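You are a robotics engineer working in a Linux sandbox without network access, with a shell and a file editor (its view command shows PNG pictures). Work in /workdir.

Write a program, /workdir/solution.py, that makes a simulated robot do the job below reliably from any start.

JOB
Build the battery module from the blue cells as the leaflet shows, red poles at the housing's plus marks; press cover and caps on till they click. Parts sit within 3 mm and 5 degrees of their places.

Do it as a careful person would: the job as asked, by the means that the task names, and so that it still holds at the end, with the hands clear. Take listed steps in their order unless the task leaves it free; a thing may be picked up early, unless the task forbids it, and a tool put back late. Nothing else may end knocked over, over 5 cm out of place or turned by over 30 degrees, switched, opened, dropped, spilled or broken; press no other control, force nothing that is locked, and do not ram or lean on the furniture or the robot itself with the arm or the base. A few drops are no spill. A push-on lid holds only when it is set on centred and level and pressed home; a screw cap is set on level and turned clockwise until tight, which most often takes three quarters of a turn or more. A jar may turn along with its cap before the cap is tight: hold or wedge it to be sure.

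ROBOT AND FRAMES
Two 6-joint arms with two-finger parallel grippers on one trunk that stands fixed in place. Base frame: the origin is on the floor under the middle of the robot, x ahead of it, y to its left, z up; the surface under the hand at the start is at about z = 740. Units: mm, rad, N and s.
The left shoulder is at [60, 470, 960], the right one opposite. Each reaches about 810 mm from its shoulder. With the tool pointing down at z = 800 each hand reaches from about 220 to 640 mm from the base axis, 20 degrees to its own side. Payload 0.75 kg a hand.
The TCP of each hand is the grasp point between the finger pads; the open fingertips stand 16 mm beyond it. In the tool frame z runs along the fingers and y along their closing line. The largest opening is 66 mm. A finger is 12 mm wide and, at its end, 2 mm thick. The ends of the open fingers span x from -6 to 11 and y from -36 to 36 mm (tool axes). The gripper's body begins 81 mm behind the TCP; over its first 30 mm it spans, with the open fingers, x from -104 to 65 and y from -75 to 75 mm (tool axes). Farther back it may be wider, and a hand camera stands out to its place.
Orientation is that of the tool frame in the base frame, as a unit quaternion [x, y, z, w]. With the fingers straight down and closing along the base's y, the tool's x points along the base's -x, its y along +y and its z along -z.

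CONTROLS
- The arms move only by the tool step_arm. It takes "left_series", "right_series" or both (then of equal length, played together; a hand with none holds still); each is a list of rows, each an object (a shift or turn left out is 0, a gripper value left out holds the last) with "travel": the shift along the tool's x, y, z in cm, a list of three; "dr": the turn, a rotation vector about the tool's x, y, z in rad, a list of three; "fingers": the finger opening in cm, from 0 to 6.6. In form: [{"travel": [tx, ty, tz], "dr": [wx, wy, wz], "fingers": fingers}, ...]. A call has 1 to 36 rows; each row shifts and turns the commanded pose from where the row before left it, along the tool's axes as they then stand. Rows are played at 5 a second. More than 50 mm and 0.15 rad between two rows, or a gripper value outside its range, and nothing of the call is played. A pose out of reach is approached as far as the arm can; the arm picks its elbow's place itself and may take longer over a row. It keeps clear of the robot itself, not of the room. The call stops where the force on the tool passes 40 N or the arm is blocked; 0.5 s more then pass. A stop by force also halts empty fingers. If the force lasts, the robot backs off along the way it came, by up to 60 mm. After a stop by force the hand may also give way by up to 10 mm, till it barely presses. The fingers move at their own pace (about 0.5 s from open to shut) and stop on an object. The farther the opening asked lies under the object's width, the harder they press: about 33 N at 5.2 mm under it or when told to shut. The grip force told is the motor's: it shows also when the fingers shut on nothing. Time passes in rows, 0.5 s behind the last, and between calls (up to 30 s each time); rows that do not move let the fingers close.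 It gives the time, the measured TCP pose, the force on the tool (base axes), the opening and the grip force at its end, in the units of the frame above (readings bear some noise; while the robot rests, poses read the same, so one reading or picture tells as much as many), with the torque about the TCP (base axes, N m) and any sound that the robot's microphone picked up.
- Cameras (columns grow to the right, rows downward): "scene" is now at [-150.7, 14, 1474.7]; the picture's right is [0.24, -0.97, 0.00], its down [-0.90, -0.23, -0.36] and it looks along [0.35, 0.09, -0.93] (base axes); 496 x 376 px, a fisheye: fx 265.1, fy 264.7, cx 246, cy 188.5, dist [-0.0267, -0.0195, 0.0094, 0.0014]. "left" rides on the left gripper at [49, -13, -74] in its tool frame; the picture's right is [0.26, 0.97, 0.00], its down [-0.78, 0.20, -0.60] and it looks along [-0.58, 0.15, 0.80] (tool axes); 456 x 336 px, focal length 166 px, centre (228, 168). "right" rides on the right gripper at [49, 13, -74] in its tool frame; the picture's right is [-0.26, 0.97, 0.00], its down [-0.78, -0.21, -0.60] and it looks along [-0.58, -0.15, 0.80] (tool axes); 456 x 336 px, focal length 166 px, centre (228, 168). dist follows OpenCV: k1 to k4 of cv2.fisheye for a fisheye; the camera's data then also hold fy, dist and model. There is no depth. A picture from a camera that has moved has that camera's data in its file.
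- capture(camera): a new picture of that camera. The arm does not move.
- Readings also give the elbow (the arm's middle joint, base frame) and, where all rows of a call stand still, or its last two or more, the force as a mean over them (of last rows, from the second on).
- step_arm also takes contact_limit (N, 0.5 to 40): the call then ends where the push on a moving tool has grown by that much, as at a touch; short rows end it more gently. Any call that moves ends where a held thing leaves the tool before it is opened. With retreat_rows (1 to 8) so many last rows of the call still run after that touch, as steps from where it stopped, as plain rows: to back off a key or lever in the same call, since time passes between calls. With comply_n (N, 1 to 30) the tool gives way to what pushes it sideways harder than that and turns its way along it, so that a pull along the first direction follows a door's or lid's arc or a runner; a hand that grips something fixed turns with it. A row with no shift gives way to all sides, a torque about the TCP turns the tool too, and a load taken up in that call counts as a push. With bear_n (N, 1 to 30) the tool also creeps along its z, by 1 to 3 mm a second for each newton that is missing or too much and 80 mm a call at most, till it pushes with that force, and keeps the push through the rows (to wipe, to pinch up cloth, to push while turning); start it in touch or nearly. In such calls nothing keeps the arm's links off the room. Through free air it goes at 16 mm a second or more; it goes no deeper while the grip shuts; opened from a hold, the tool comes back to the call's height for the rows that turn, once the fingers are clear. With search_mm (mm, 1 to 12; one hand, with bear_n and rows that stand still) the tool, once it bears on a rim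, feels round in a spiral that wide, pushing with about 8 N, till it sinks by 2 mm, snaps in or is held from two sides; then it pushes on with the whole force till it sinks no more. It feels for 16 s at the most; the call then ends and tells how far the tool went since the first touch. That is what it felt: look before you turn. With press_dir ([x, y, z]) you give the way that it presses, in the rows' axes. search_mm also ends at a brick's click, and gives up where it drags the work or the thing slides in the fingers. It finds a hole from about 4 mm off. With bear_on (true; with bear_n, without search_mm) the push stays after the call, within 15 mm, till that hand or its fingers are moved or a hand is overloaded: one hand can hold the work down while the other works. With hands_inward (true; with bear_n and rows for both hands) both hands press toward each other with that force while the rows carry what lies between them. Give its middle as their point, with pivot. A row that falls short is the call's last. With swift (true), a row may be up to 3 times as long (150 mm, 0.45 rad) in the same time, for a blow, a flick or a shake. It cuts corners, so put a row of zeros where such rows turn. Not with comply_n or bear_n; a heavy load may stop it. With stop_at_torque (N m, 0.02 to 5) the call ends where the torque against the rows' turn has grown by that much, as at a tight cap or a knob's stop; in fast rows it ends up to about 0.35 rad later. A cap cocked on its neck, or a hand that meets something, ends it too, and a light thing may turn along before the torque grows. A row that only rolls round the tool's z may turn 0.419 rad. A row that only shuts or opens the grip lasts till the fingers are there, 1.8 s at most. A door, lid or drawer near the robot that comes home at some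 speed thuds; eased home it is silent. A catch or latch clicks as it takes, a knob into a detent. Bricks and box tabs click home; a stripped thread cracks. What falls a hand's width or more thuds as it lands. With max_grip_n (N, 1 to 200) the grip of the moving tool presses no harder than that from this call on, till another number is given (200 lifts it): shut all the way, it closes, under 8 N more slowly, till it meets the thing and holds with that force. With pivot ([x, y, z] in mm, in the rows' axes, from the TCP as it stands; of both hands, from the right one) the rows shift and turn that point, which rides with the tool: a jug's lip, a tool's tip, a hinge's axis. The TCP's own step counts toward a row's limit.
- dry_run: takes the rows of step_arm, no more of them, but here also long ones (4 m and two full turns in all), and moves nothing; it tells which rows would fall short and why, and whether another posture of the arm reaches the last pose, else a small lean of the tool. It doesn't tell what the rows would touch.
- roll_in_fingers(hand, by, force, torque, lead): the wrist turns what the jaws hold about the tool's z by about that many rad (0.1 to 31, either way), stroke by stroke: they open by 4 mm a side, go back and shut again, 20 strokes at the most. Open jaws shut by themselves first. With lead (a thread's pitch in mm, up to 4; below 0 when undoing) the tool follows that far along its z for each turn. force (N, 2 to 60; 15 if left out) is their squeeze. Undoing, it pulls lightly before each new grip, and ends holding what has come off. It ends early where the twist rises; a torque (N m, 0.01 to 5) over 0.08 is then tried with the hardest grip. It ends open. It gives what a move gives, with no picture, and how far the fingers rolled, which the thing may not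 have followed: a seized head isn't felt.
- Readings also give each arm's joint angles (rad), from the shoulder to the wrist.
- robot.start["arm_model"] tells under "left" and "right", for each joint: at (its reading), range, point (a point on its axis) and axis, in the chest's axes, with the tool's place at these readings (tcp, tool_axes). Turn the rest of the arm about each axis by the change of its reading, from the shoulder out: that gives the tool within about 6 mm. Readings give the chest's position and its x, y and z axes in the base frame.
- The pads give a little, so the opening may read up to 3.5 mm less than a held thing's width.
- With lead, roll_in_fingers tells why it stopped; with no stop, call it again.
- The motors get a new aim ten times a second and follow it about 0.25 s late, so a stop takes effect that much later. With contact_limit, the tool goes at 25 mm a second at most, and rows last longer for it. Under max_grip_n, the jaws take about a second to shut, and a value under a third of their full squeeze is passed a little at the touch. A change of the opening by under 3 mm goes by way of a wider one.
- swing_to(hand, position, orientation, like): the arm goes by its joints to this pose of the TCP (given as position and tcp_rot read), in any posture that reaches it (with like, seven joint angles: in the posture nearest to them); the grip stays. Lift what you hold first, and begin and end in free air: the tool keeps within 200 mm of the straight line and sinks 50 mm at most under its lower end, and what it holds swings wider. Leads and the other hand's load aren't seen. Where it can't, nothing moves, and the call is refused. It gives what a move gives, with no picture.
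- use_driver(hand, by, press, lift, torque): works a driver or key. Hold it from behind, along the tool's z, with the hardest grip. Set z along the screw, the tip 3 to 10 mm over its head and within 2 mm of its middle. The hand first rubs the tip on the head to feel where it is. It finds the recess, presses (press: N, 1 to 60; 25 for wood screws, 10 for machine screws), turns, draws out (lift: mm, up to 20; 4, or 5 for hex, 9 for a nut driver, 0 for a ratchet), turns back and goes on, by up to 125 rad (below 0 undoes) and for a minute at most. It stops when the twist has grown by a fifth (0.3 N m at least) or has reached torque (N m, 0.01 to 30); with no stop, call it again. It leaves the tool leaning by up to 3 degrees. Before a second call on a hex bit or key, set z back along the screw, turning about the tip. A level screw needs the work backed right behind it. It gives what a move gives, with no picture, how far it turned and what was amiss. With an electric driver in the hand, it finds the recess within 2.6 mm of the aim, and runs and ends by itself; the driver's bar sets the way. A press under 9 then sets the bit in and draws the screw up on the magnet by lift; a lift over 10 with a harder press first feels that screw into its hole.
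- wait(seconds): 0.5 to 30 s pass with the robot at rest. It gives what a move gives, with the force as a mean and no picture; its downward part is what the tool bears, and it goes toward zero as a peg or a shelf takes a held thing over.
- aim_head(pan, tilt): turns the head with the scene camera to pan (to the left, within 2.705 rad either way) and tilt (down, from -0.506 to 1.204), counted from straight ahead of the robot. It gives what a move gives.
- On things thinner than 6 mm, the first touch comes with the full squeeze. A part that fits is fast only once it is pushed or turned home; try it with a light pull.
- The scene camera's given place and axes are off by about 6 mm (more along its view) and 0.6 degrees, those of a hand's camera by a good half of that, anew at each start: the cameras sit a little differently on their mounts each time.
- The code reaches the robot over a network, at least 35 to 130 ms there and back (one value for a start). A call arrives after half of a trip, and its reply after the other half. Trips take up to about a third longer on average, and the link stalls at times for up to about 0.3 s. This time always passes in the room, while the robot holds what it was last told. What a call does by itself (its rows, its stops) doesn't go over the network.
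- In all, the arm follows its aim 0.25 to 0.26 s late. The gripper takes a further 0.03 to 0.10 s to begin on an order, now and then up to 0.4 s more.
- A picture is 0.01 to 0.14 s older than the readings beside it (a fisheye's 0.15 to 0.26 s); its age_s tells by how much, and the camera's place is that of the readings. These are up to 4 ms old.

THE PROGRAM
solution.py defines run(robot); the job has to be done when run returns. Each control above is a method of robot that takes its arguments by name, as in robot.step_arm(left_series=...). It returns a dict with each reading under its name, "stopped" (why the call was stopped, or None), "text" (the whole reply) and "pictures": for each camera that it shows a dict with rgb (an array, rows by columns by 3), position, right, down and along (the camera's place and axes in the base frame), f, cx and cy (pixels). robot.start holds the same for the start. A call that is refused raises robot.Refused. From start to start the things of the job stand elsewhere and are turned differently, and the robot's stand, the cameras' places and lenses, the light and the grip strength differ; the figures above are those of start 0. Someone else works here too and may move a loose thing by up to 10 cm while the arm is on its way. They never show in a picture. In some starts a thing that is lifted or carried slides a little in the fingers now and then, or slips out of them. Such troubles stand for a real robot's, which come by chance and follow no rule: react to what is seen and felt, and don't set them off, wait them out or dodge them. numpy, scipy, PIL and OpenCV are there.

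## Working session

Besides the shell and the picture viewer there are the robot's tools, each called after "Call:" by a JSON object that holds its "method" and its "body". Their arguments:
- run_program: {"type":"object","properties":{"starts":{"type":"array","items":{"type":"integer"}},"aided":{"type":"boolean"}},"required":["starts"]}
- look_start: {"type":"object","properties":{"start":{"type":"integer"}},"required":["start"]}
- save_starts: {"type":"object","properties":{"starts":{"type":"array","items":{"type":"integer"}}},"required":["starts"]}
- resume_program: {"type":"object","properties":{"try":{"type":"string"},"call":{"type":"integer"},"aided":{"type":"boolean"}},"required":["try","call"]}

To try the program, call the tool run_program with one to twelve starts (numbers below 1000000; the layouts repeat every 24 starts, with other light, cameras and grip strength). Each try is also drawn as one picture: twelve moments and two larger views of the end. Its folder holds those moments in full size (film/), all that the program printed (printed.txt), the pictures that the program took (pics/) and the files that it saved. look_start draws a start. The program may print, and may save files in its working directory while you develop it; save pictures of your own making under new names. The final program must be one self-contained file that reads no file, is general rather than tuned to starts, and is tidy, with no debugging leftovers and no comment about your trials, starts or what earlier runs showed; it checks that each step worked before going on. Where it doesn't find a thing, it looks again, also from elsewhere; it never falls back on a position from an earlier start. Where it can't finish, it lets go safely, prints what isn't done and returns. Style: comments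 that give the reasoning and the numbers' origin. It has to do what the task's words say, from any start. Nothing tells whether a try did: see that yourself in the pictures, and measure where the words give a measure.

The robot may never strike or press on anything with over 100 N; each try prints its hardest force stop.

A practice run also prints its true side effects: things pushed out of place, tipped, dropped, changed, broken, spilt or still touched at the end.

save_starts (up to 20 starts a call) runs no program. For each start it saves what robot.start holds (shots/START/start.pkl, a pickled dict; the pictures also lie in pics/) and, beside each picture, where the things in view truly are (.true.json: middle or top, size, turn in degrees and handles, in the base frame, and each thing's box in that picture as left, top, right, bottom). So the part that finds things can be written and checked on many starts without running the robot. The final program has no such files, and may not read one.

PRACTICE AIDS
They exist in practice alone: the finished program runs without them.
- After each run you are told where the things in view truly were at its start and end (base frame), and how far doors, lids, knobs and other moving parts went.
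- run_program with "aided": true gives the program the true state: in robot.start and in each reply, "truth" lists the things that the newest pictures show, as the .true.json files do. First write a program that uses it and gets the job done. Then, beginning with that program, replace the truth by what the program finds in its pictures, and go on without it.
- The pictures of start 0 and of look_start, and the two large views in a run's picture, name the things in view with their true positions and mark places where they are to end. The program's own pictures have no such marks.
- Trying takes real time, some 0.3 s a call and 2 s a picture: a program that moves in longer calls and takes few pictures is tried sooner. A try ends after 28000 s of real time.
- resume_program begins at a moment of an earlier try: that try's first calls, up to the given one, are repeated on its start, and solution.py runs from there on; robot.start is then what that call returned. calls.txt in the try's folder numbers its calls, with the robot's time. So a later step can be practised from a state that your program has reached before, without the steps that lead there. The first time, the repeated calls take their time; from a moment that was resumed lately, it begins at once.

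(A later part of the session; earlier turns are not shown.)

```bash
cd /workdir; wc -l src/*.py dev/*.py; cat build.sh; cat dev/head.py dev/tail.py
```

```text
   144 src/a_geometry.py
   232 src/b_shapes.py
   243 src/c_pictures.py
   445 src/d_world.py
   171 src/e_plans.py
   130 src/f_arms.py
   218 src/g_job.py
    20 dev/col1.py
     8 dev/col2.py
    20 dev/col3.py
    19 dev/col4.py
    46 dev/em.py
    49 dev/em2.py
    27 dev/ex.py
    44 dev/fit2.py
    59 dev/fitall.py
    59 dev/fitall2.py
    71 dev/fitfinger.py
    19 dev/fr.py
    10 dev/fr2.py
    16 dev/fr3.py
    26 dev/fr4.py
    14 dev/grip1.py
     1 dev/head.py
    76 dev/kin.py
    17 dev/lay.py
   101 dev/models0.py
    14 dev/mont.py
    12 dev/ortho.py
    15 dev/plot.py
    25 dev/prep.py
    65 dev/prep2.py
    19 dev/rect.py
    10 dev/rep.py
    13 dev/show.py
  1583 dev/sol.py
    25 dev/survey_run.py
    17 dev/t1.py
    16 dev/t2.py
    10 dev/t3.py
    15 dev/t4.py
    12 dev/t5.py
    11 dev/t6.py
    46 dev/tail.py
    18 dev/tcol.py
     8 dev/thouse.py
    13 dev/tleaf.py
    39 dev/tplan.py
    56 dev/tsurvey.py
   122 dev/vis0.py
  4449 total
#!/bin/bash
# build.sh [tail]: concatenates src/*.py (and a dev-only tail) into solution.py
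cd /workdir; cat src/*.py > dev/sol.py
if [ -n "$1" ]; then cat dev/head.py src/*.py "$@" > solution.py; else cat src/*.py > solution.py; fi
python3 -m pyflakes solution.py 2>/dev/null | grep -v "unable to detect" | head; python3 -c "import ast;ast.parse(open('solution.py').read())"
import os; os.environ["OMP_NUM_THREADS"]=os.environ["OPENBLAS_NUM_THREADS"]="1"


# ---- dev only
import time, pickle, os
np.set_printoptions(precision=2, suppress=True, linewidth=200)
_log = open('trace.txt', 'w', buffering=1); _print = print; _n = [0]; _job = [None]; _calls = [0]
def print(*a):
    _print(*a); _print(*a, file=_log)
def _t(*a): _print(*a, file=_log)
def _wrap(cls, name, after):
    f = getattr(cls, name)
    def g(self, *a, **k):
        r = f(self, *a, **k); after(self, r, *a, **k); return r
    setattr(cls, name, g)
def _call(s, r, rows, **o):
    txt = s.reply['text']; i = txt.lower().find('sound')
    _t(f"    call t{s.reply['time_s']:.0f} {s.side[0]} n{len(rows)} {o or ''} gap{s.gap:.1f} F{np.round(s.reply[s.side+'_ft_force']).astype(int)} {r or ''} {[k+':'+str(v) for k,v in s.reply.items() if k not in _keys and k not in ('truth','stopped','text','pictures')] or ''}")
_wrap(Arm, 'call', _call)
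def _play(s, r, path, pace, *a, **k):
    e = s.tool[:3, 3] - s.world.tool(s.side, path[-1])[:3, 3]
    _t(f"      miss {e.round(1)} q {(s.miss*1e3).round(1)} way {s.way.round(1)} fr {s.friction.round(1)}")
_wrap(Arm, 'play', _play)
def _overlay(w, p, k=2):
    im = cv2.resize(p.rgb, None, fx=k, fy=k, interpolation=cv2.INTER_CUBIC); sc = w.scene(p)
    for i in range(len(w.things)):
        for u in p.project(apply(sc[i][1], p.outline(sc, i)[0])): cv2.circle(im, tuple(np.round(((u+.5)*k-.5)*4).astype(int)), 3, (255, 255, 0), -1, cv2.LINE_AA, 2)
    return im
_obs = World.observe
def _observe(s, p, *a, **k):
    before = {t: (t.pose if t.hand else inv(p.pose) @ t.pose) for t in s.things}; cam = p.pose
    r = _obs(s, p, *a, **k); s.last = p, r, before, cam; return r
World.observe = _observe
def _look(s, r, arm, part, *a, **k):
    p, ag, before, cam = s.world.last; _n[0] += 1
    d = untwist(inv(before[part]) @ (part.pose if part.hand else inv(p.pose) @ part.pose)); c = untwist(inv(cam) @ p.pose)
    _t(f"    look#{_n[0]} {part.kind.name} held={bool(part.hand)} ok={r} pres {s.world.presence(part,[p]):.2f} agree {ag.get(part,-1):.2f} d {d[:3].round(1)} {(d[3:]/DEG).round(1)} cam {c[:3].round(1)} {(c[3:]/DEG).round(1)}")
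    cv2.imwrite(f'look{_n[0]:03d}.jpg', _overlay(s.world, p)[..., ::-1], [cv2.IMWRITE_JPEG_QUALITY, 85])
_wrap(Job, 'look', _look)
def _survey(s, r):
    print('SURVEY', [(k.name[:6], len(s.world.all_of(k))) for k in PARTS if len(s.world.all_of(k)) != k.count], s.world.things[0].middle.round(), 'cpu %.0f' % time.process_time())
_wrap(Job, 'survey', _survey)
_run = run
def run(robot):
    global _keys
    _keys = set(robot.start)
    _run(robot); print('END cpu %.0f' % time.process_time())
```

```bash
cd /workdir; cat src/a_geometry.py src/b_shapes.py
```

```text
"""Builds the battery module as its leaflet shows.

Every part is described by a few convex solids. The program finds those solids in the pictures and fits them, together
with the errors of the arms and cameras, in one Kalman filter. A planner picks a grasp that works both where a part lies
and where it belongs, with stops on the mat where no single grasp does. Units: mm, rad, N; poses are 4 x 4 matrices.
"""
from dataclasses import dataclass, field, replace

import cv2
import numpy as np
from scipy.spatial import ConvexHull
from scipy.spatial.transform import Rotation

TABLE = 740.0
SIDES = ("left", "right")
X, Y, Z = np.eye(3)
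DEG = np.pi / 180


class Setback(Exception):
    """A step did not work out; the part is looked for again and the step is repeated."""


# ---------------------------------------------------------------------------------------------------------------- poses

def frame(rot=np.eye(3), pos=(0, 0, 0)):
    rot, pos = np.asarray(rot), np.asarray(pos, float)
    pose = np.zeros(np.broadcast_shapes(rot.shape[:-2], pos.shape[:-1]) + (4, 4))
    pose[..., :3, :3], pose[..., :3, 3], pose[..., 3, 3] = rot, pos, 1
    return pose


def shift(pos):
    return frame(pos=pos)


def turn(axis, angle):
    vectors = np.multiply.outer(angle, axis)
    return frame(Rotation.from_rotvec(vectors.reshape(-1, 3)).as_matrix().reshape(vectors.shape + (3,)))


def inv(pose):
    rot = pose[..., :3, :3].swapaxes(-1, -2)
    return frame(rot, -(rot @ pose[..., :3, 3:])[..., 0])


def apply(pose, points):
    return points @ pose[..., :3, :3].swapaxes(-1, -2) + pose[..., None, :3, 3]


def twist(step):
    """The pose for six numbers: a shift and a rotation vector."""
    step = np.array(step, float)
    return frame(Rotation.from_rotvec(step[..., 3:]).as_matrix(), step[..., :3])


def untwist(pose):
    return np.concatenate([pose[..., :3, 3], Rotation.from_matrix(pose[..., :3, :3]).as_rotvec()], -1)


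def adjoint(pose):
    """Carries a small twist from the pose's own axes into those that the pose is given in."""
    rot = pose[:3, :3]
    return np.block([[rot, np.cross(pose[:3, 3], rot.T).T], [np.zeros((3, 3)), rot]])


def spread(mm, degrees):
    """Six standard deviations from one or three for the shift and one or three for the turn."""
    return np.r_[np.ones(3) * mm, np.ones(3) * degrees * DEG]


def unit(vectors):
    return vectors / (np.linalg.norm(vectors, axis=-1, keepdims=True) + 1e-12)


def grid(*axes):
    return np.stack(np.meshgrid(*axes, indexing="ij"), -1).reshape(-1, len(axes)).astype(float)


def ramp(value, none, full):
    return np.clip((value - none) / (full - none), 0, 1)


def both(value):
    return -value, value


# ------------------------------------------------------------------------------------------------------- arm kinematics
# Lengths and joint ranges are those of robot.start["arm_model"]. The left arm's three roll joints count the other way
# round; the program flips them when it reads them, so that one set of formulas serves both arms.

SHOULDER = {"left": np.array([60.0, 470, 960]), "right": np.array([60.0, -470, 960])}
UPPER_ARM = np.array([59.5, 0, 300])
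FOREARM = 300.0
HAND = 199.75
LINKS = (np.zeros(3), np.zeros(3), UPPER_ARM, FOREARM * Z, np.zeros(3), np.zeros(3))
AXES = (Z, Y, Y, Z, Y, Z)
DOWN = turn(Y, np.pi)


def read_joints(reply, side):
    sense = -1 if side == "left" else 1
    return np.delete(reply[side + "_joint angles"], 2) * np.array([sense, 1, 1, sense, 1, sense])


def chain(joints):
    """The frames of the six joints and of the tool, seen from the shoulder."""
    frames = [np.eye(4)]
    for link, axis, angle in zip(LINKS, AXES, np.moveaxis(joints, -1, 0)):
        frames.append(frames[-1] @ shift(link) @ turn(axis, angle))
    return frames[1:] + [frames[-1] @ shift(HAND * Z)]


def jacobian(joints):
    """The tool's twist, in its own axes, for a turn of each joint."""
    *frames, tool = chain(joints)
    return np.array([adjoint(inv(tool) @ joint)[:, 3:] @ axis for joint, axis in zip(frames, AXES)]).T


def solve_joints(tool):
    """Joint angles for tool poses seen from the shoulder: elbow up, wrist bent downward.

    A pose out of reach gives a straight elbow, which strain() rules out.
    """
    wrist = tool[..., :3, 3] - HAND * tool[..., :3, 2]
    upper, kink = np.linalg.norm(UPPER_ARM), np.arctan2(UPPER_ARM[0], UPPER_ARM[2])
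    bend = np.arccos(np.clip(((wrist ** 2).sum(-1) - upper ** 2 - FOREARM ** 2) / (2 * upper * FOREARM), -1, 1))
    swing = np.arctan2(wrist[..., 1], wrist[..., 0])
    lean = (np.arctan2(np.hypot(wrist[..., 0], wrist[..., 1]), wrist[..., 2])
            - np.arctan2(FOREARM * np.sin(bend), upper + FOREARM * np.cos(bend)))
    rest = turn(Y, -lean - bend) @ turn(Z, -swing) @ tool
    return np.stack([swing, lean - kink, bend + kink, np.arctan2(rest[..., 1, 2], rest[..., 0, 2]),
                     np.arccos(np.clip(rest[..., 2, 2], -1, 1)), np.arctan2(rest[..., 2, 1], -rest[..., 2, 0])], -1)


def strain(joints):
    """0 for an easy posture, 1 at the border of the usable ones.

    The borders are the joints' ranges, and a nearly straight elbow or wrist, where the arm follows its rows badly.
    """
    low = np.array([-2.0, -1.7, 0.5, -2.95, 0.25, -2.95])
    high = np.array([2.0, 1.21, 2.9, 2.95, 2.13, 2.95])
    margin = np.array([0.2, 0.1, 0.45, 0.3, 0.35, 0.2])
    return np.maximum(1 - np.minimum(joints - low, high - joints) / margin, 0).max(-1)


# --------------------------------------------------------------------------------------------------------------- shapes

UNKNOWN, MAT, BLUE, RED, BLACK, GREY, WHITE, COPPER, YELLOW, PRINT, FINGER, HOLE = range(12)
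OUTLOOKS = unit(np.array([way for way in grid(*[np.arange(-5, 6, 2)] * 3) if abs(way).max() == 5]))


def disc(x, y, radius, heights, corners=12):
    """A prism that stands in for a cylinder; its corners lie as far outside the circle as its sides lie inside."""
    angles = np.arange(corners) * 2 * np.pi / corners
    radius = radius * 2 / (1 + np.cos(np.pi / corners))
    return np.array([(x + radius * np.cos(a), y + radius * np.sin(a), z) for z in heights for a in angles])


class Shape:
    """Convex solids, each given by its corners and its paint. Solids painted HOLE are cut out of the first one."""

    def __init__(self, solids):
        self.solids = [corners for corners, _ in solids]
        self.paints = np.array([paint for _, paint in solids])
        edges, planes, triangles = [], [], []
        for corners, paint in solids:
            hull = ConvexHull(corners)
            normals = hull.equations[:, :3]
            for face, (triangle, neighbours) in enumerate(zip(hull.simplices, hull.neighbors)):
                triangles.append((corners[triangle], normals[face], paint))
                edges += [corners[np.delete(triangle, k)] for k, other in enumerate(neighbours)
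                          if other > face and normals[face] @ normals[other] < 0.9995]
            planes.append(hull.equations[np.unique(hull.equations.round(4), axis=0, return_index=True)[1]])
        self.edges = np.array(edges)
        self.planes = np.array([np.resize(p, (max(map(len, planes)), 4)) for p in planes], np.float32)
        self.centres = np.array([(c.min(0) + c.max(0)) / 2 for c in self.solids])
        self.radii = np.array([np.linalg.norm(c - m, axis=1).max() for c, m in zip(self.solids, self.centres)])
        self.corners = np.vstack(self.solids)
        self.middle = (self.corners.min(0) + self.corners.max(0)) / 2
        self.radius = np.linalg.norm(self.corners - self.middle, axis=1).max()
        self.strew_spots(*map(np.array, zip(*triangles)))

    def strew_spots(self, triangles, normals, paints, count=500):
        """Spots spread evenly over the surface, and from which of the OUTLOOKS the shape itself leaves each in view."""
        sides = triangles[:, 1:] - triangles[:, :1]
        areas = np.linalg.norm(np.cross(sides[:, 0], sides[:, 1]), axis=1) / 2
        index = np.arange(count)
        face = np.searchsorted(np.cumsum(areas), (index + 0.5) / count * areas.sum())
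        weights = np.outer(index, (0.7549, 0.5698)) % 1        # a low-discrepancy sequence leaves no clumps
        weights = np.where(weights.sum(1, keepdims=True) > 1, 1 - weights, weights)
        spots = triangles[face, 0] + np.einsum("nk,nkc->nc", weights, sides[face])
        in_view = np.array([abs(self.cast(eye, unit(spots - eye))[0] - np.linalg.norm(spots - eye, axis=1)) < 0.05
                            for eye in self.middle + 6 * self.radius * OUTLOOKS])
        outer = in_view.any(0) & (paints[face] != HOLE)
        self.spots, self.normals, self.spot_paints = spots[outer], normals[face[outer]], paints[face[outer]]
        self.in_view, self.spot_area = in_view[:, outer], areas.sum() / count

    def cast(self, eye, rays):
        """Distance, paint and normal where each unit ray from the eye meets the shape."""
        depth, paint, normal = np.full(len(rays), np.inf), np.zeros(len(rays), int), np.zeros((len(rays), 3))
        towards = self.centres - eye
        along = rays @ towards.T
        ray, solid = np.nonzero((along ** 2 > (towards ** 2).sum(1) - self.radii ** 2) & (along > -self.radii))
        planes, each = self.planes[solid], np.arange(len(ray))
        slope = (planes[..., :3] @ rays[ray, :, None].astype(np.float32))[..., 0]
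        slope[np.abs(slope) < 1e-9] = 1e-9
        meet = -(self.planes @ np.append(eye, 1).astype(np.float32))[solid] / slope
        way_in, way_out = np.where(slope < 0, meet, -np.inf).argmax(1), np.where(slope > 0, meet, np.inf).argmin(1)
        enter, leave, facing = meet[each, way_in], meet[each, way_out], planes[each, way_in, :3]
        hit = (enter < leave) & (enter > 0)
        bore = hit & (self.paints[solid] == HOLE)
        if bore.any():
            through = np.full(len(rays), -1)
            through[ray[bore]] = each[bore]
            hole = through[ray]
            cut = (solid == 0) & (hole >= 0) & (enter >= enter[hole]) & (enter < leave[hole])
            enter[cut], facing[cut] = leave[hole[cut]], -planes[hole[cut], way_out[hole[cut]], :3]
            hit &= (enter < leave) & ~bore
        order = each[hit][np.argsort(-enter[hit])]      # the nearest solid is written last
        depth[ray[order]], paint[ray[order]], normal[ray[order]] = enter[order], self.paints[solid[order]], facing[order]
        return depth, paint, normal


def cast(scene, rays):
    """Like Shape.cast, for a list of (shape, pose seen from the camera)."""
    depth, paint, normal = np.full(len(rays), np.inf), np.zeros(len(rays), int), np.zeros((len(rays), 3))
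    for shape, pose in scene:
        middle = pose[:3, :3] @ shape.middle + pose[:3, 3]
        clear = middle @ middle - shape.radius ** 2
        near = np.flatnonzero(rays @ middle > (np.sqrt(clear) if clear > 0 else -np.inf))
        if len(near):
            distance, colour, facing = shape.cast(inv(pose)[:3, 3], rays[near] @ pose[:3, :3])
            front = distance < depth[near]
            near = near[front]
            depth[near], paint[near], normal[near] = distance[front], colour[front], facing[front] @ pose[:3, :3].T
    return depth, paint, normal


# All sizes below were measured on close-up pictures. A part's origin is the middle of its underside; built in, its x
# runs along the row of cells from the plus end to the minus end, and its -y faces the marks on the housing's front.

PITCH = 30.0
SLOTS = (np.arange(6) - 2.5) * PITCH
POLE = 16.0             # the two rows of studs lie this far from the middle line
END_STUD = 105.0
FLOOR = 4.0             # of the housing
CELL_HEIGHT = 90.0


def cell_solids():
    solids = [(grid(both(12.45), both(28), (0, 89.7)), BLUE),
              (grid(both(8.4), (-28.1, -27), (67.5, 85.6)), RED),
              (grid((12, 12.55), both(22.2), (34, 64.7)), GREY)]
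    for sign, pad, collar in ((-1, RED, GREY), (1, BLACK, COPPER)):
        solids += [(grid(both(12.1), (sign * 4.2, sign * 27.9), (89.5, 90.2)), pad),
                   (disc(0, sign * POLE, 5.6, (90, 94.7)), collar), (disc(0, sign * POLE, 2.4, (94, 101), 8), GREY)]
    return solids


def housing_solids():
    solids = [(grid(both(90), both(32), (0, FLOOR)), BLACK), (grid(both(140), both(54.5), (-6, 0)), GREY)]
    for sign in both(1):
        solids += [(grid(both(118.5), (sign * 30, sign * 32.2), (0, 49)), BLACK),
                   (grid((sign * 90, sign * 118.5), both(29.9), (0, 94)), GREY),
                   (grid((sign * 118, sign * 132), both(24.6), (0, 16.5)), YELLOW)]
        solids += [(grid((sign * 94, sign * 118), (y * 33, y * 46.3), (0, 17)), YELLOW) for y in both(1)]
    solids += [(grid((x - 0.55, x + 0.55), both(31), (0, 48.8)), BLACK) for x in SLOTS[1:] - PITCH / 2]
    solids += [(disc(x, 30, 12.3, (-32.3, -31))[:, [0, 2, 1]], GREY if slot % 2 else RED)
               for slot, x in enumerate(SLOTS)]
    return solids


def carrier_solids():
    solids = [(grid(both(118.8), both(29.2), (0, 3.8)), WHITE)]
    solids += [(disc(x, y, 6.7, (-0.01, 3.81)), HOLE) for x in SLOTS for y in both(POLE)]
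    for sign, mark in ((-1, RED), (1, BLACK)):
        solids += [(disc(sign * END_STUD, 14, 10.6, (3.5, 3.9)), mark),
                   (disc(sign * END_STUD, -POLE, 6.8, (3.5, 4.6)), GREY),
                   (disc(sign * END_STUD, -POLE, 2.4, (4, 18), 8), GREY),
                   (disc(sign * 75, 0, 2.2, (3.5, 9), 8), WHITE)]
    return solids


def strap_solids(paint):
    return [(grid(both(22.4), both(6.4), (0, 2)), paint), (grid(both(4.3), both(6.4), (1.9, 10.2)), paint),
            *[(disc(x, 0, 3.3, (-0.01, 2.01)), HOLE) for x in both(PITCH / 2)]]


def cover_solids():
    solids = [(grid(both(83.1), both(29.1), (13.5, 16)), COPPER)]
    for sign in both(1):
        warning = [(sign * x, sign * y, z) for x, y in ((22.7, -18), (57.3, -18), (40, 13.2)) for z in (15, 16.1)]
        solids += [(grid(both(83.1), (sign * 26.6, sign * 29.1), (0, 13.6)), COPPER), (np.array(warning), YELLOW)]
    return solids


def cap_solids(paint):
    return [(disc(0, 0, 7.75, (0, 19.6), 16), paint)]


def tray_solids():
    solids = [(grid(both(114.4), both(114.4), (0, 6)), GREY)]
    for x, y, sign in grid((-85, 0, 85), both(70), both(1)):
        solids += [(grid((x + sign * 14, x + sign * 17), (y - 33, y + 33), (5, 25.7)), GREY),
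                   (grid((x - 17, x + 17), (y + sign * 30, y + sign * 33), (5, 25.7)), GREY)]
    return solids


def rack_solids():
    return [(grid(both(90), (36.5, 40.4), (0, 3.5)), GREY),
            *[(grid((x - 4.8, x + 4.8), both(40), (0, 11.5)), GREY) for x in both(90)]]


def leaflet_solids():
    return [(np.array([(x, y, z) for x in both(210) for y, z in ((-94, 0), (54, 266), (96, 0))], float), PRINT)]


def bin_solids():
    profile = ((65, -98, 0), (75, -117, 45), (75, -117, 68), (75, -65, 125), (75, 117, 125), (68, 113, 0))
    return [(np.array([(sign * x, y, z) for x, y, z in profile for sign in both(1)], float), PRINT)]


def finger_solids(sign):
    """One finger as its camera sees it, in the tool's axes with the jaws shut; the second solid is a generous mask."""
    blade = [(8.5, 0.1, 16.3), (8.5, 0.6, 16.3), (-1.5, 0.1, 16.3), (-1.5, 0.6, 16.3), (-27.5, 7.2, -56),
             (20, 7.2, -56), (17.7, 22.5, -31), (-19, 22.5, -31), (20, 22.5, -56), (-27, 22.5, -56)]
    root = [(x, y, z) for x in (-27, 22) for y, z in ((10, -28), (30, -31), (50, -44), (70, -62), (5, -66))]
    return [(np.array(corners, float) * (1, sign, 1), FINGER) for corners in (blade, root)]


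FINGERS = [Shape(finger_solids(sign)) for sign in both(1)]


@dataclass(eq=False)
class Kind:
    name: str
    shape: Shape
    paint: int                                      # what it mostly looks like
    rests: list = field(default_factory=lambda: [np.eye(4)])       # the ways it can lie, the usual ones first
    usual: int = 1                                  # how many of these are usual
    count: int = 1
    mass: float = 0.0                               # kg, where the arm notices it
    lookalikes: list = ()                           # changes of pose that only small details give away

    def resting(self, rest, place, yaw):
        """Poses of the part lying that way with its middle over the given places."""
        low = apply(rest, self.shape.corners)[:, 2].min()
        middle = rest[:3, :3] @ self.shape.middle
        return shift(place) @ turn(Z, yaw) @ shift((-middle[0], -middle[1], -low)) @ rest


def tipped(axis, *degrees):
    return [turn(axis, angle * DEG) for angle in degrees]


HOUSING = Kind("housing", Shape(housing_solids()), BLACK)
TRAY = Kind("tray", Shape(tray_solids()), GREY)
RACK = Kind("rack", Shape(rack_solids()), GREY)
LEAFLET = Kind("leaflet", Shape(leaflet_solids()), PRINT)
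BIN = Kind("bin", Shape(bin_solids()), PRINT)
CLIPBOARD = Kind("clipboard", Shape([(grid(both(114), both(160), (0, 5)), PRINT)]), PRINT)
CELL = Kind("cell", Shape(cell_solids()), BLUE, tipped(Y, 0, 90, -90, 45, -45) + tipped(X, 90, -90), 5, 6, 0.25,
            [shift(CELL_HEIGHT / 2 * Z) @ flip @ shift(-CELL_HEIGHT / 2 * Z)
             for flip in tipped(X, 0, 180) + tipped(Y, 180) + tipped(Z, 180)])
CARRIER = Kind("carrier", Shape(carrier_solids()), WHITE,
               lookalikes=[shift(x * X) @ flip for x in (0, -PITCH, PITCH) for flip in tipped(Z, 0, 180)])
COVER = Kind("cover", Shape(cover_solids()), COPPER, tipped(X, 0, 180))
STRAP_RESTS = tipped(X, 0, 90) + tipped(Y, 156)     # on its back a strap rests on the hump and one end
COPPER_STRAP = Kind("copper strap", Shape(strap_solids(COPPER)), COPPER, STRAP_RESTS, 1, 5)
SILVER_STRAP = Kind("silver strap", Shape(strap_solids(GREY)), GREY, STRAP_RESTS, 1, 2)
RED_CAP = Kind("red cap", Shape(cap_solids(RED)), RED, tipped(X, 0, 90))
BLACK_CAP = Kind("black cap", Shape(cap_solids(BLACK)), BLACK, tipped(X, 0, 90))
FIXTURES = (HOUSING, TRAY, RACK, LEAFLET, BIN, CLIPBOARD)
PARTS = (CELL, CARRIER, COVER, COPPER_STRAP, RED_CAP, SILVER_STRAP, BLACK_CAP)
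SMALL = (COPPER_STRAP, SILVER_STRAP, RED_CAP, BLACK_CAP)
```

```bash
cd /workdir; cat src/c_pictures.py
```

```text
# ------------------------------------------------------------------------------------------------------------- pictures

class Palette:
    """Tells for one camera how well each pixel fits each paint, from 0 to 255.

    Colours are log(r/g) and log(b/g), which shading leaves alone. The mat serves as the reference for the camera's
    colour cast and exposure. The hues and limits were read off pictures of the parts.
    """
    MAT_COLOUR = np.array([-0.32, -0.12], np.float32)

    def __init__(self):
        self.mat, self.level = self.MAT_COLOUR, np.log(130)

    def follow_mat(self, colours, levels):
        """Moves the reference to the nearest cluster of colours; it stays where the picture shows little mat."""
        last = self.mat
        for width in (0.1, 0.1, 0.08, 0.06, 0.05, 0.04, 0.04):
            weights = np.exp(-0.5 * ((colours - self.mat) ** 2).sum(1) / width ** 2)
            self.mat = (weights @ colours + 50 * last) / (weights.sum() + 50)
        if (weights > 0.2).sum() > 200:
            self.level = np.median(levels[weights > 0.2])

    def fits(self, rgb):
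        logs = np.log(cv2.GaussianBlur(rgb.astype(np.float32), (0, 0), 0.6) + 10)
        colour, level = logs[..., ::2] - logs[..., 1:2], logs.mean(2)
        greenish = ((level > 4) & (colour[..., 0] < self.mat[0] + 0.17))[::3, ::3]
        self.follow_mat(colour[::3, ::3][greenish], level[::3, ::3][greenish])
        colour, level = colour - self.mat + self.MAT_COLOUR, level - self.level
        vivid, hue = np.hypot(colour[..., 0], colour[..., 1]), np.degrees(np.arctan2(colour[..., 1], colour[..., 0]))

        def near(middle, width):
            return ramp(np.abs((hue - middle + 180) % 360 - 180), width + 8, width - 8)

        fits = np.zeros((HOLE,) + level.shape, np.float32)
        fits[MAT] = near(-160, 28) * ramp(vivid, 0.155, 0.26) * ramp(level, -0.95, -0.6)
        fits[BLUE] = near(128, 36) * ramp(vivid, 0.18, 0.38)
        fits[RED] = near(5, 25) * ramp(vivid, 0.1, 0.3)
        fits[COPPER] = near(-45, 28) * ramp(vivid, 0.05, 0.2)
        fits[YELLOW] = near(-82, 22) * ramp(vivid, 0.15, 0.4)
        plain = np.maximum(ramp(vivid, 0.32, 0.18), near(-160, 50)) * (1 - fits[MAT])
        fits[BLACK] = fits[FINGER] = plain * (0.3 + 0.7 * ramp(level, 0, -0.4))          # glare lightens black
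        fits[GREY] = np.maximum(plain * ramp(level, -0.9, -0.45), 0.3 * fits[MAT])       # metal mirrors the mat
        fits[WHITE] = plain * ramp(level, -0.15, 0.2)
        fits[COPPER] = np.maximum(fits[COPPER], 0.6 * plain * ramp(level, 0.35, 0.55))   # glints are white
        fits[PRINT], fits[UNKNOWN] = 1 - fits[MAT], 0.8
        return (fits * 255).astype(np.uint8)


class Picture:
    def __init__(self, camera, data, palette, reply):
        self.camera, self.rgb = camera, data["rgb"]
        self.size = np.array(self.rgb.shape[1::-1])
        self.focal = np.array([data["f"], data.get("fy", data["f"])], np.float32)
        self.centre = np.array([data["cx"], data["cy"]], np.float32) - 0.5
        self.bend = np.r_[data["dist"][::-1], 1].astype(np.float32) if data.get("model") == "fisheye" else None
        axes = np.array([data["right"], data["down"], data["along"]]).T
        self.pose = self.told = frame(Rotation.from_matrix(axes).as_matrix(), data["position"])
        self.fits = palette.fits(self.rgb)
        if camera in SIDES:
            self.joints, self.gap = read_joints(reply, camera), reply[camera + "_finger_gap"]

    def project(self, points):
        """Pixels for points in the camera's axes."""
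        if self.bend is None:
            return points[..., :2] / np.maximum(points[..., 2:], 1) * self.focal + self.centre
        aside = np.hypot(points[..., :1], points[..., 1:2]) + 1e-6
        angle = np.arctan2(aside, points[..., 2:])
        return points[..., :2] / aside * angle * np.polyval(self.bend, angle ** 2) * self.focal + self.centre

    def rays(self, pixels):
        flat = (pixels - self.centre) / self.focal
        if self.bend is None:
            return unit(np.c_[flat, np.ones(len(flat))])
        angle = radius = np.linalg.norm(flat, axis=1, keepdims=True) + 1e-9
        for _ in range(6):
            angle = radius / np.polyval(self.bend, angle ** 2)
        return np.c_[flat / radius * np.sin(angle), np.cos(angle)]

    def inside(self, pixels, border=0):
        return ((pixels >= border) & (pixels <= self.size - 1 - border)).all(-1)

    def fit(self, paints, pixels):
        column, row = np.moveaxis(np.clip(pixels + 0.5, 0, self.size - 1).astype(int), -1, 0)
        return self.fits[paints, row, column] / 255

    def outline(self, scene, index):
        """Points on the visible edges of one shape of the scene, about 3 px apart, with the paints on both sides."""
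        shape, pose = scene[index]
        ends = apply(pose, shape.edges.reshape(-1, 3)).reshape(-1, 2, 3)
        ends = ends[(ends[..., 2] > 10).all(1)]
        lengths = np.linalg.norm(np.diff(self.project(ends), axis=1)[:, 0], axis=1)
        total = np.round(np.cumsum(np.minimum(lengths / 3, 60))).astype(int)
        counts = np.diff(total, prepend=0)
        edge = np.repeat(np.arange(len(ends)), counts)
        share = (np.arange(len(edge)) - (total - counts)[edge] + 0.5) / counts[edge]
        run = ends[edge, 1] - ends[edge, 0]
        points = ends[edge, 0] + share[:, None] * run
        seen = self.inside(self.project(points), 4)
        seen[seen] = cast(scene, unit(points[seen]))[0] > np.linalg.norm(points[seen], axis=1) - 0.3
        points, run = points[seen], run[seen]
        pixels = self.project(points)
        across = unit(self.project(points + 1e-3 * run) - pixels)[:, ::-1] * (-1, 1)
        # An edge can be measured only where no other one runs within 1.8 px of it.
        probes = pixels + np.multiply.outer((-1.8, -0.3, 0.3, 1.8), across)
        _, paint, normal = cast(scene, self.rays(probes.reshape(-1, 2)))
        paint, normal = paint.reshape(4, -1), normal.reshape(4, -1, 3)
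        flat = (normal[1:] * normal[:-1]).sum(2)
        crease = (flat[0] > 0.9) & (flat[1] < 0.7) & (flat[2] > 0.9)
        keep = (paint[0] == paint[1]) & (paint[2] == paint[3]) & ((paint[1] != paint[2]) | crease)
        if shape not in FINGERS:
            keep &= (paint != FINGER).all(0)
        return apply(inv(pose), points[keep]), across[keep], paint[1:3, keep]

    def find_edges(self, pixels, across, paints, reach):
        """How far across each expected edge the picture's own edge lies, and how much that can be trusted."""
        steps = np.arange(-reach - 2, reach + 2.1, 0.5)
        line = pixels[:, None] + steps[:, None] * across[:, None]
        beside = (across[:, None, ::-1] * (1, -1))
        colours = sum(cv2.remap(self.rgb, (line + k * beside).astype(np.float32), None, cv2.INTER_LINEAR,
                                borderMode=cv2.BORDER_REPLICATE).astype(np.float32) for k in (-1, 0, 1))
        colours = 16 * np.sqrt(colours / 3 + 6)         # the root evens out the grain between dark and bright
        slope = np.linalg.norm(colours[:, 3:] - colours[:, :-3], axis=2)
        before, here, after = slope[:, :-2], slope[:, 1:-1], slope[:, 2:]
        places = steps[1:-4] + 0.75
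        sides = [0.15 + self.fit(paint[:, None], pixels[:, None] + (places + out)[:, None] * across[:, None])
                 for paint, out in zip(paints, both(2))]
        match = np.minimum(sides[0] * sides[1], 1) * ((here >= after) & (here > before))
        best = np.arange(len(pixels)), (np.sqrt(here) * match * np.exp(-0.5 * (places / reach) ** 2)).argmax(1)
        peak = 0.25 * (before - after)[best] / np.minimum((before - 2 * here + after)[best], -1e-6)
        return places[best[1]] + np.clip(peak, -0.5, 0.5), ramp(here[best], 6, 31) * match[best]

    def edge_equations(self, pose, outline, reach):
        """Normal equations for the twist that brings an outline onto the picture's edges, and the share that matches."""
        points, across, paints = outline
        seen = apply(pose, points)
        pixels = self.project(seen)
        offset, trust = self.find_edges(pixels, across, paints, reach)
        pull = np.stack([((self.project(seen + 0.1 * axis) - pixels) * across).sum(1) / 0.1
                         for axis in pose[:3, :3].T], 1)
        rows = np.c_[pull, np.cross(points, pull)]
        weights = trust / (1 + (3 * offset / reach) ** 2)
        return rows.T @ (rows * weights[:, None]), rows.T @ (weights * offset), np.mean((trust > 0.2) * (abs(offset) < 1))


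class Backdrop:
    """A picture with the known things drawn into it, against which guesses at one more thing are scored.

    A guess gains where it covers pixels of its own paint that nothing known accounts for, and loses where it covers
    pixels of another paint. Pixels hidden behind a known thing count for nothing.
    """

    def __init__(self, picture, scene, around=None):
        self.picture, self.view = picture, inv(picture.pose)
        low, high = np.zeros(2, int), picture.size
        if around is not None:
            middle, radius = around
            pixels = picture.project(apply(self.view, middle + radius * grid(both(1), both(1), both(1))))
            low = np.clip(pixels.min(0), 0, picture.size - 4).astype(int)
            high = np.clip(pixels.max(0), low + 4, picture.size).astype(int)
        self.stride = 1 if np.prod(high - low) < 15000 else 2
        self.low, self.size = low, (high - low) // self.stride * self.stride
        self.rays = picture.rays(grid(*[np.arange(a, a + n, self.stride) + (self.stride - 1) / 2
                                        for a, n in zip(self.low[::-1], self.size[::-1])])[:, ::-1])
        self.fits = picture.fits[:, low[1]:low[1] + self.size[1], low[0]:low[0] + self.size[0]].reshape(HOLE, -1)
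        self.coarse_depth, self.coarse_paint = np.full(len(self.rays), np.inf), np.zeros(len(self.rays), np.uint8)
        self.draw(scene)

    def draw(self, scene):
        def image(values):
            return values.reshape(self.size[::-1] // self.stride).repeat(self.stride, 0).repeat(self.stride, 1)

        def widened(mask):      # known things may be drawn 2 px off
            return cv2.dilate(image(mask).astype(np.uint8), np.ones((5, 5))).ravel()

        depth, paint, _ = cast(scene, self.rays)
        front = depth < self.coarse_depth
        self.coarse_depth[front], self.coarse_paint[front] = depth[front], paint[front]
        self.depth = np.where(widened(self.coarse_paint == FINGER), 0, image(self.coarse_depth).ravel())
        self.known = np.max([self.fits[p] * widened(self.coarse_paint == p) for p in np.unique(self.coarse_paint)], 0)

    def gain(self, points, paints):
        """For points in the camera's axes: what their paints gain there (-1 to 1), and pixels per mm2, 0 if hidden."""
        distance = np.sqrt(np.einsum("...k,...k", points, points))
        pixels = self.picture.project(points) + (0.5 - self.low).astype(np.float32)
        column, row = pixels[..., 0], pixels[..., 1]
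        inside = (column >= 0) & (column < self.size[0]) & (row >= 0) & (row < self.size[1]) & (points[..., 2] > 15)
        index = np.where(inside, np.floor(row) * np.float32(self.size[0]) + column, 0).astype(int)
        index = np.minimum(index, len(self.known) - 1)
        fit = self.fits[paints, index].astype(np.float32)
        gain = (fit - np.maximum(self.known[index], 255 - fit)) / 255
        depth = np.maximum(points[..., 2], 15) if self.picture.bend is None else distance
        return gain, (inside & (distance < self.depth[index] + 4)) * self.picture.focal[0] ** 2 * distance / depth ** 3

    def exact_score(self, kind, pose):
        """Like score for one pose, but pixel by pixel, so that small details count as well.

        A third number tells how much of the area is forfeit because the part's paint goes on all round it.
        """
        depth, paint, _ = cast([(kind.shape, self.view @ pose)], self.rays)
        hit = np.isfinite(depth)
        gain, density = self.gain(self.rays[hit] * depth[hit, None], paint[hit])
        away = cv2.distanceTransform((~hit).reshape(self.size[::-1] // self.stride).astype(np.uint8), cv2.DIST_L2, 3)
        ring = np.abs(away.ravel() - 4.5 / self.stride) < 2 / self.stride
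        spill = self.gain(self.rays[ring] * 20, kind.paint)[0].clip(0).sum() / (ring.sum() + 1)
        seen = (density > 0) * self.stride ** 2
        if kind is CELL:        # cells stand in front of each other, and half of a cell is as grey as the tray
            return np.array([2 * gain @ seen, seen.sum(), 0])
        return np.array([gain @ seen, seen.sum(), spill * seen.sum()])

    def score(self, shape, poses):
        """The gain and the visible area, both in pixels, for each pose of the shape."""
        poses = (self.view @ poses).astype(np.float32)
        points = apply(poses, shape.spots.astype(np.float32))
        eyes = inv(poses)[:, :3, 3]
        facing = (eyes @ shape.normals.T - (shape.spots * shape.normals).sum(1)).astype(np.float32)
        guess, spot = np.nonzero((facing > 0) & shape.in_view[((eyes - shape.middle) @ OUTLOOKS.T).argmax(1)])
        points = points[guess, spot]
        gain, density = self.gain(points, shape.spot_paints[spot])
        area = density * facing[guess, spot] / np.sqrt(np.einsum("nk,nk->n", points, points)) * shape.spot_area
        return np.array([np.bincount(guess, gain * area, len(poses)), np.bincount(guess, area, len(poses))])


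def climb(shape, backdrops, poses, steps, rng, rounds=10):
    """Random hill climbing from several poses at once, with shrinking steps and ever fewer survivors.

    Steps are taken in the base's axes about the shape's middle. Returns the best pose, its gain and its area.
    """
    def score(guesses):
        return sum(backdrop.score(shape, guesses.reshape(-1, 4, 4)) for backdrop in backdrops)

    brood = 24
    for survivors, scale in zip(np.geomspace(12, 1.5, rounds).astype(int), np.geomspace(1, 0.12, rounds)):
        poses = poses[np.argsort(-score(poses)[0])[:survivors]]
        middles = shift(apply(poses, shape.middle[None])[:, 0])
        tries = rng.normal(size=(len(poses), brood, 6)) * steps * scale
        tries[:, 0] = 0
        guesses = middles[:, None] @ twist(tries.reshape(-1, 6)).reshape(-1, brood, 4, 4) @ (inv(middles) @ poses)[:, None]
        best = np.argsort(-score(guesses)[0].reshape(-1, brood), axis=1)[:, :4, None]
        poses = middles @ twist(np.array([0.45, 0.25, 0.18, 0.12]) @ np.take_along_axis(tries, best, 1)) @ inv(middles) @ poses
    gains, areas = score(poses)
    return poses[gains.argmax()], gains.max(), areas[gains.argmax()]
```

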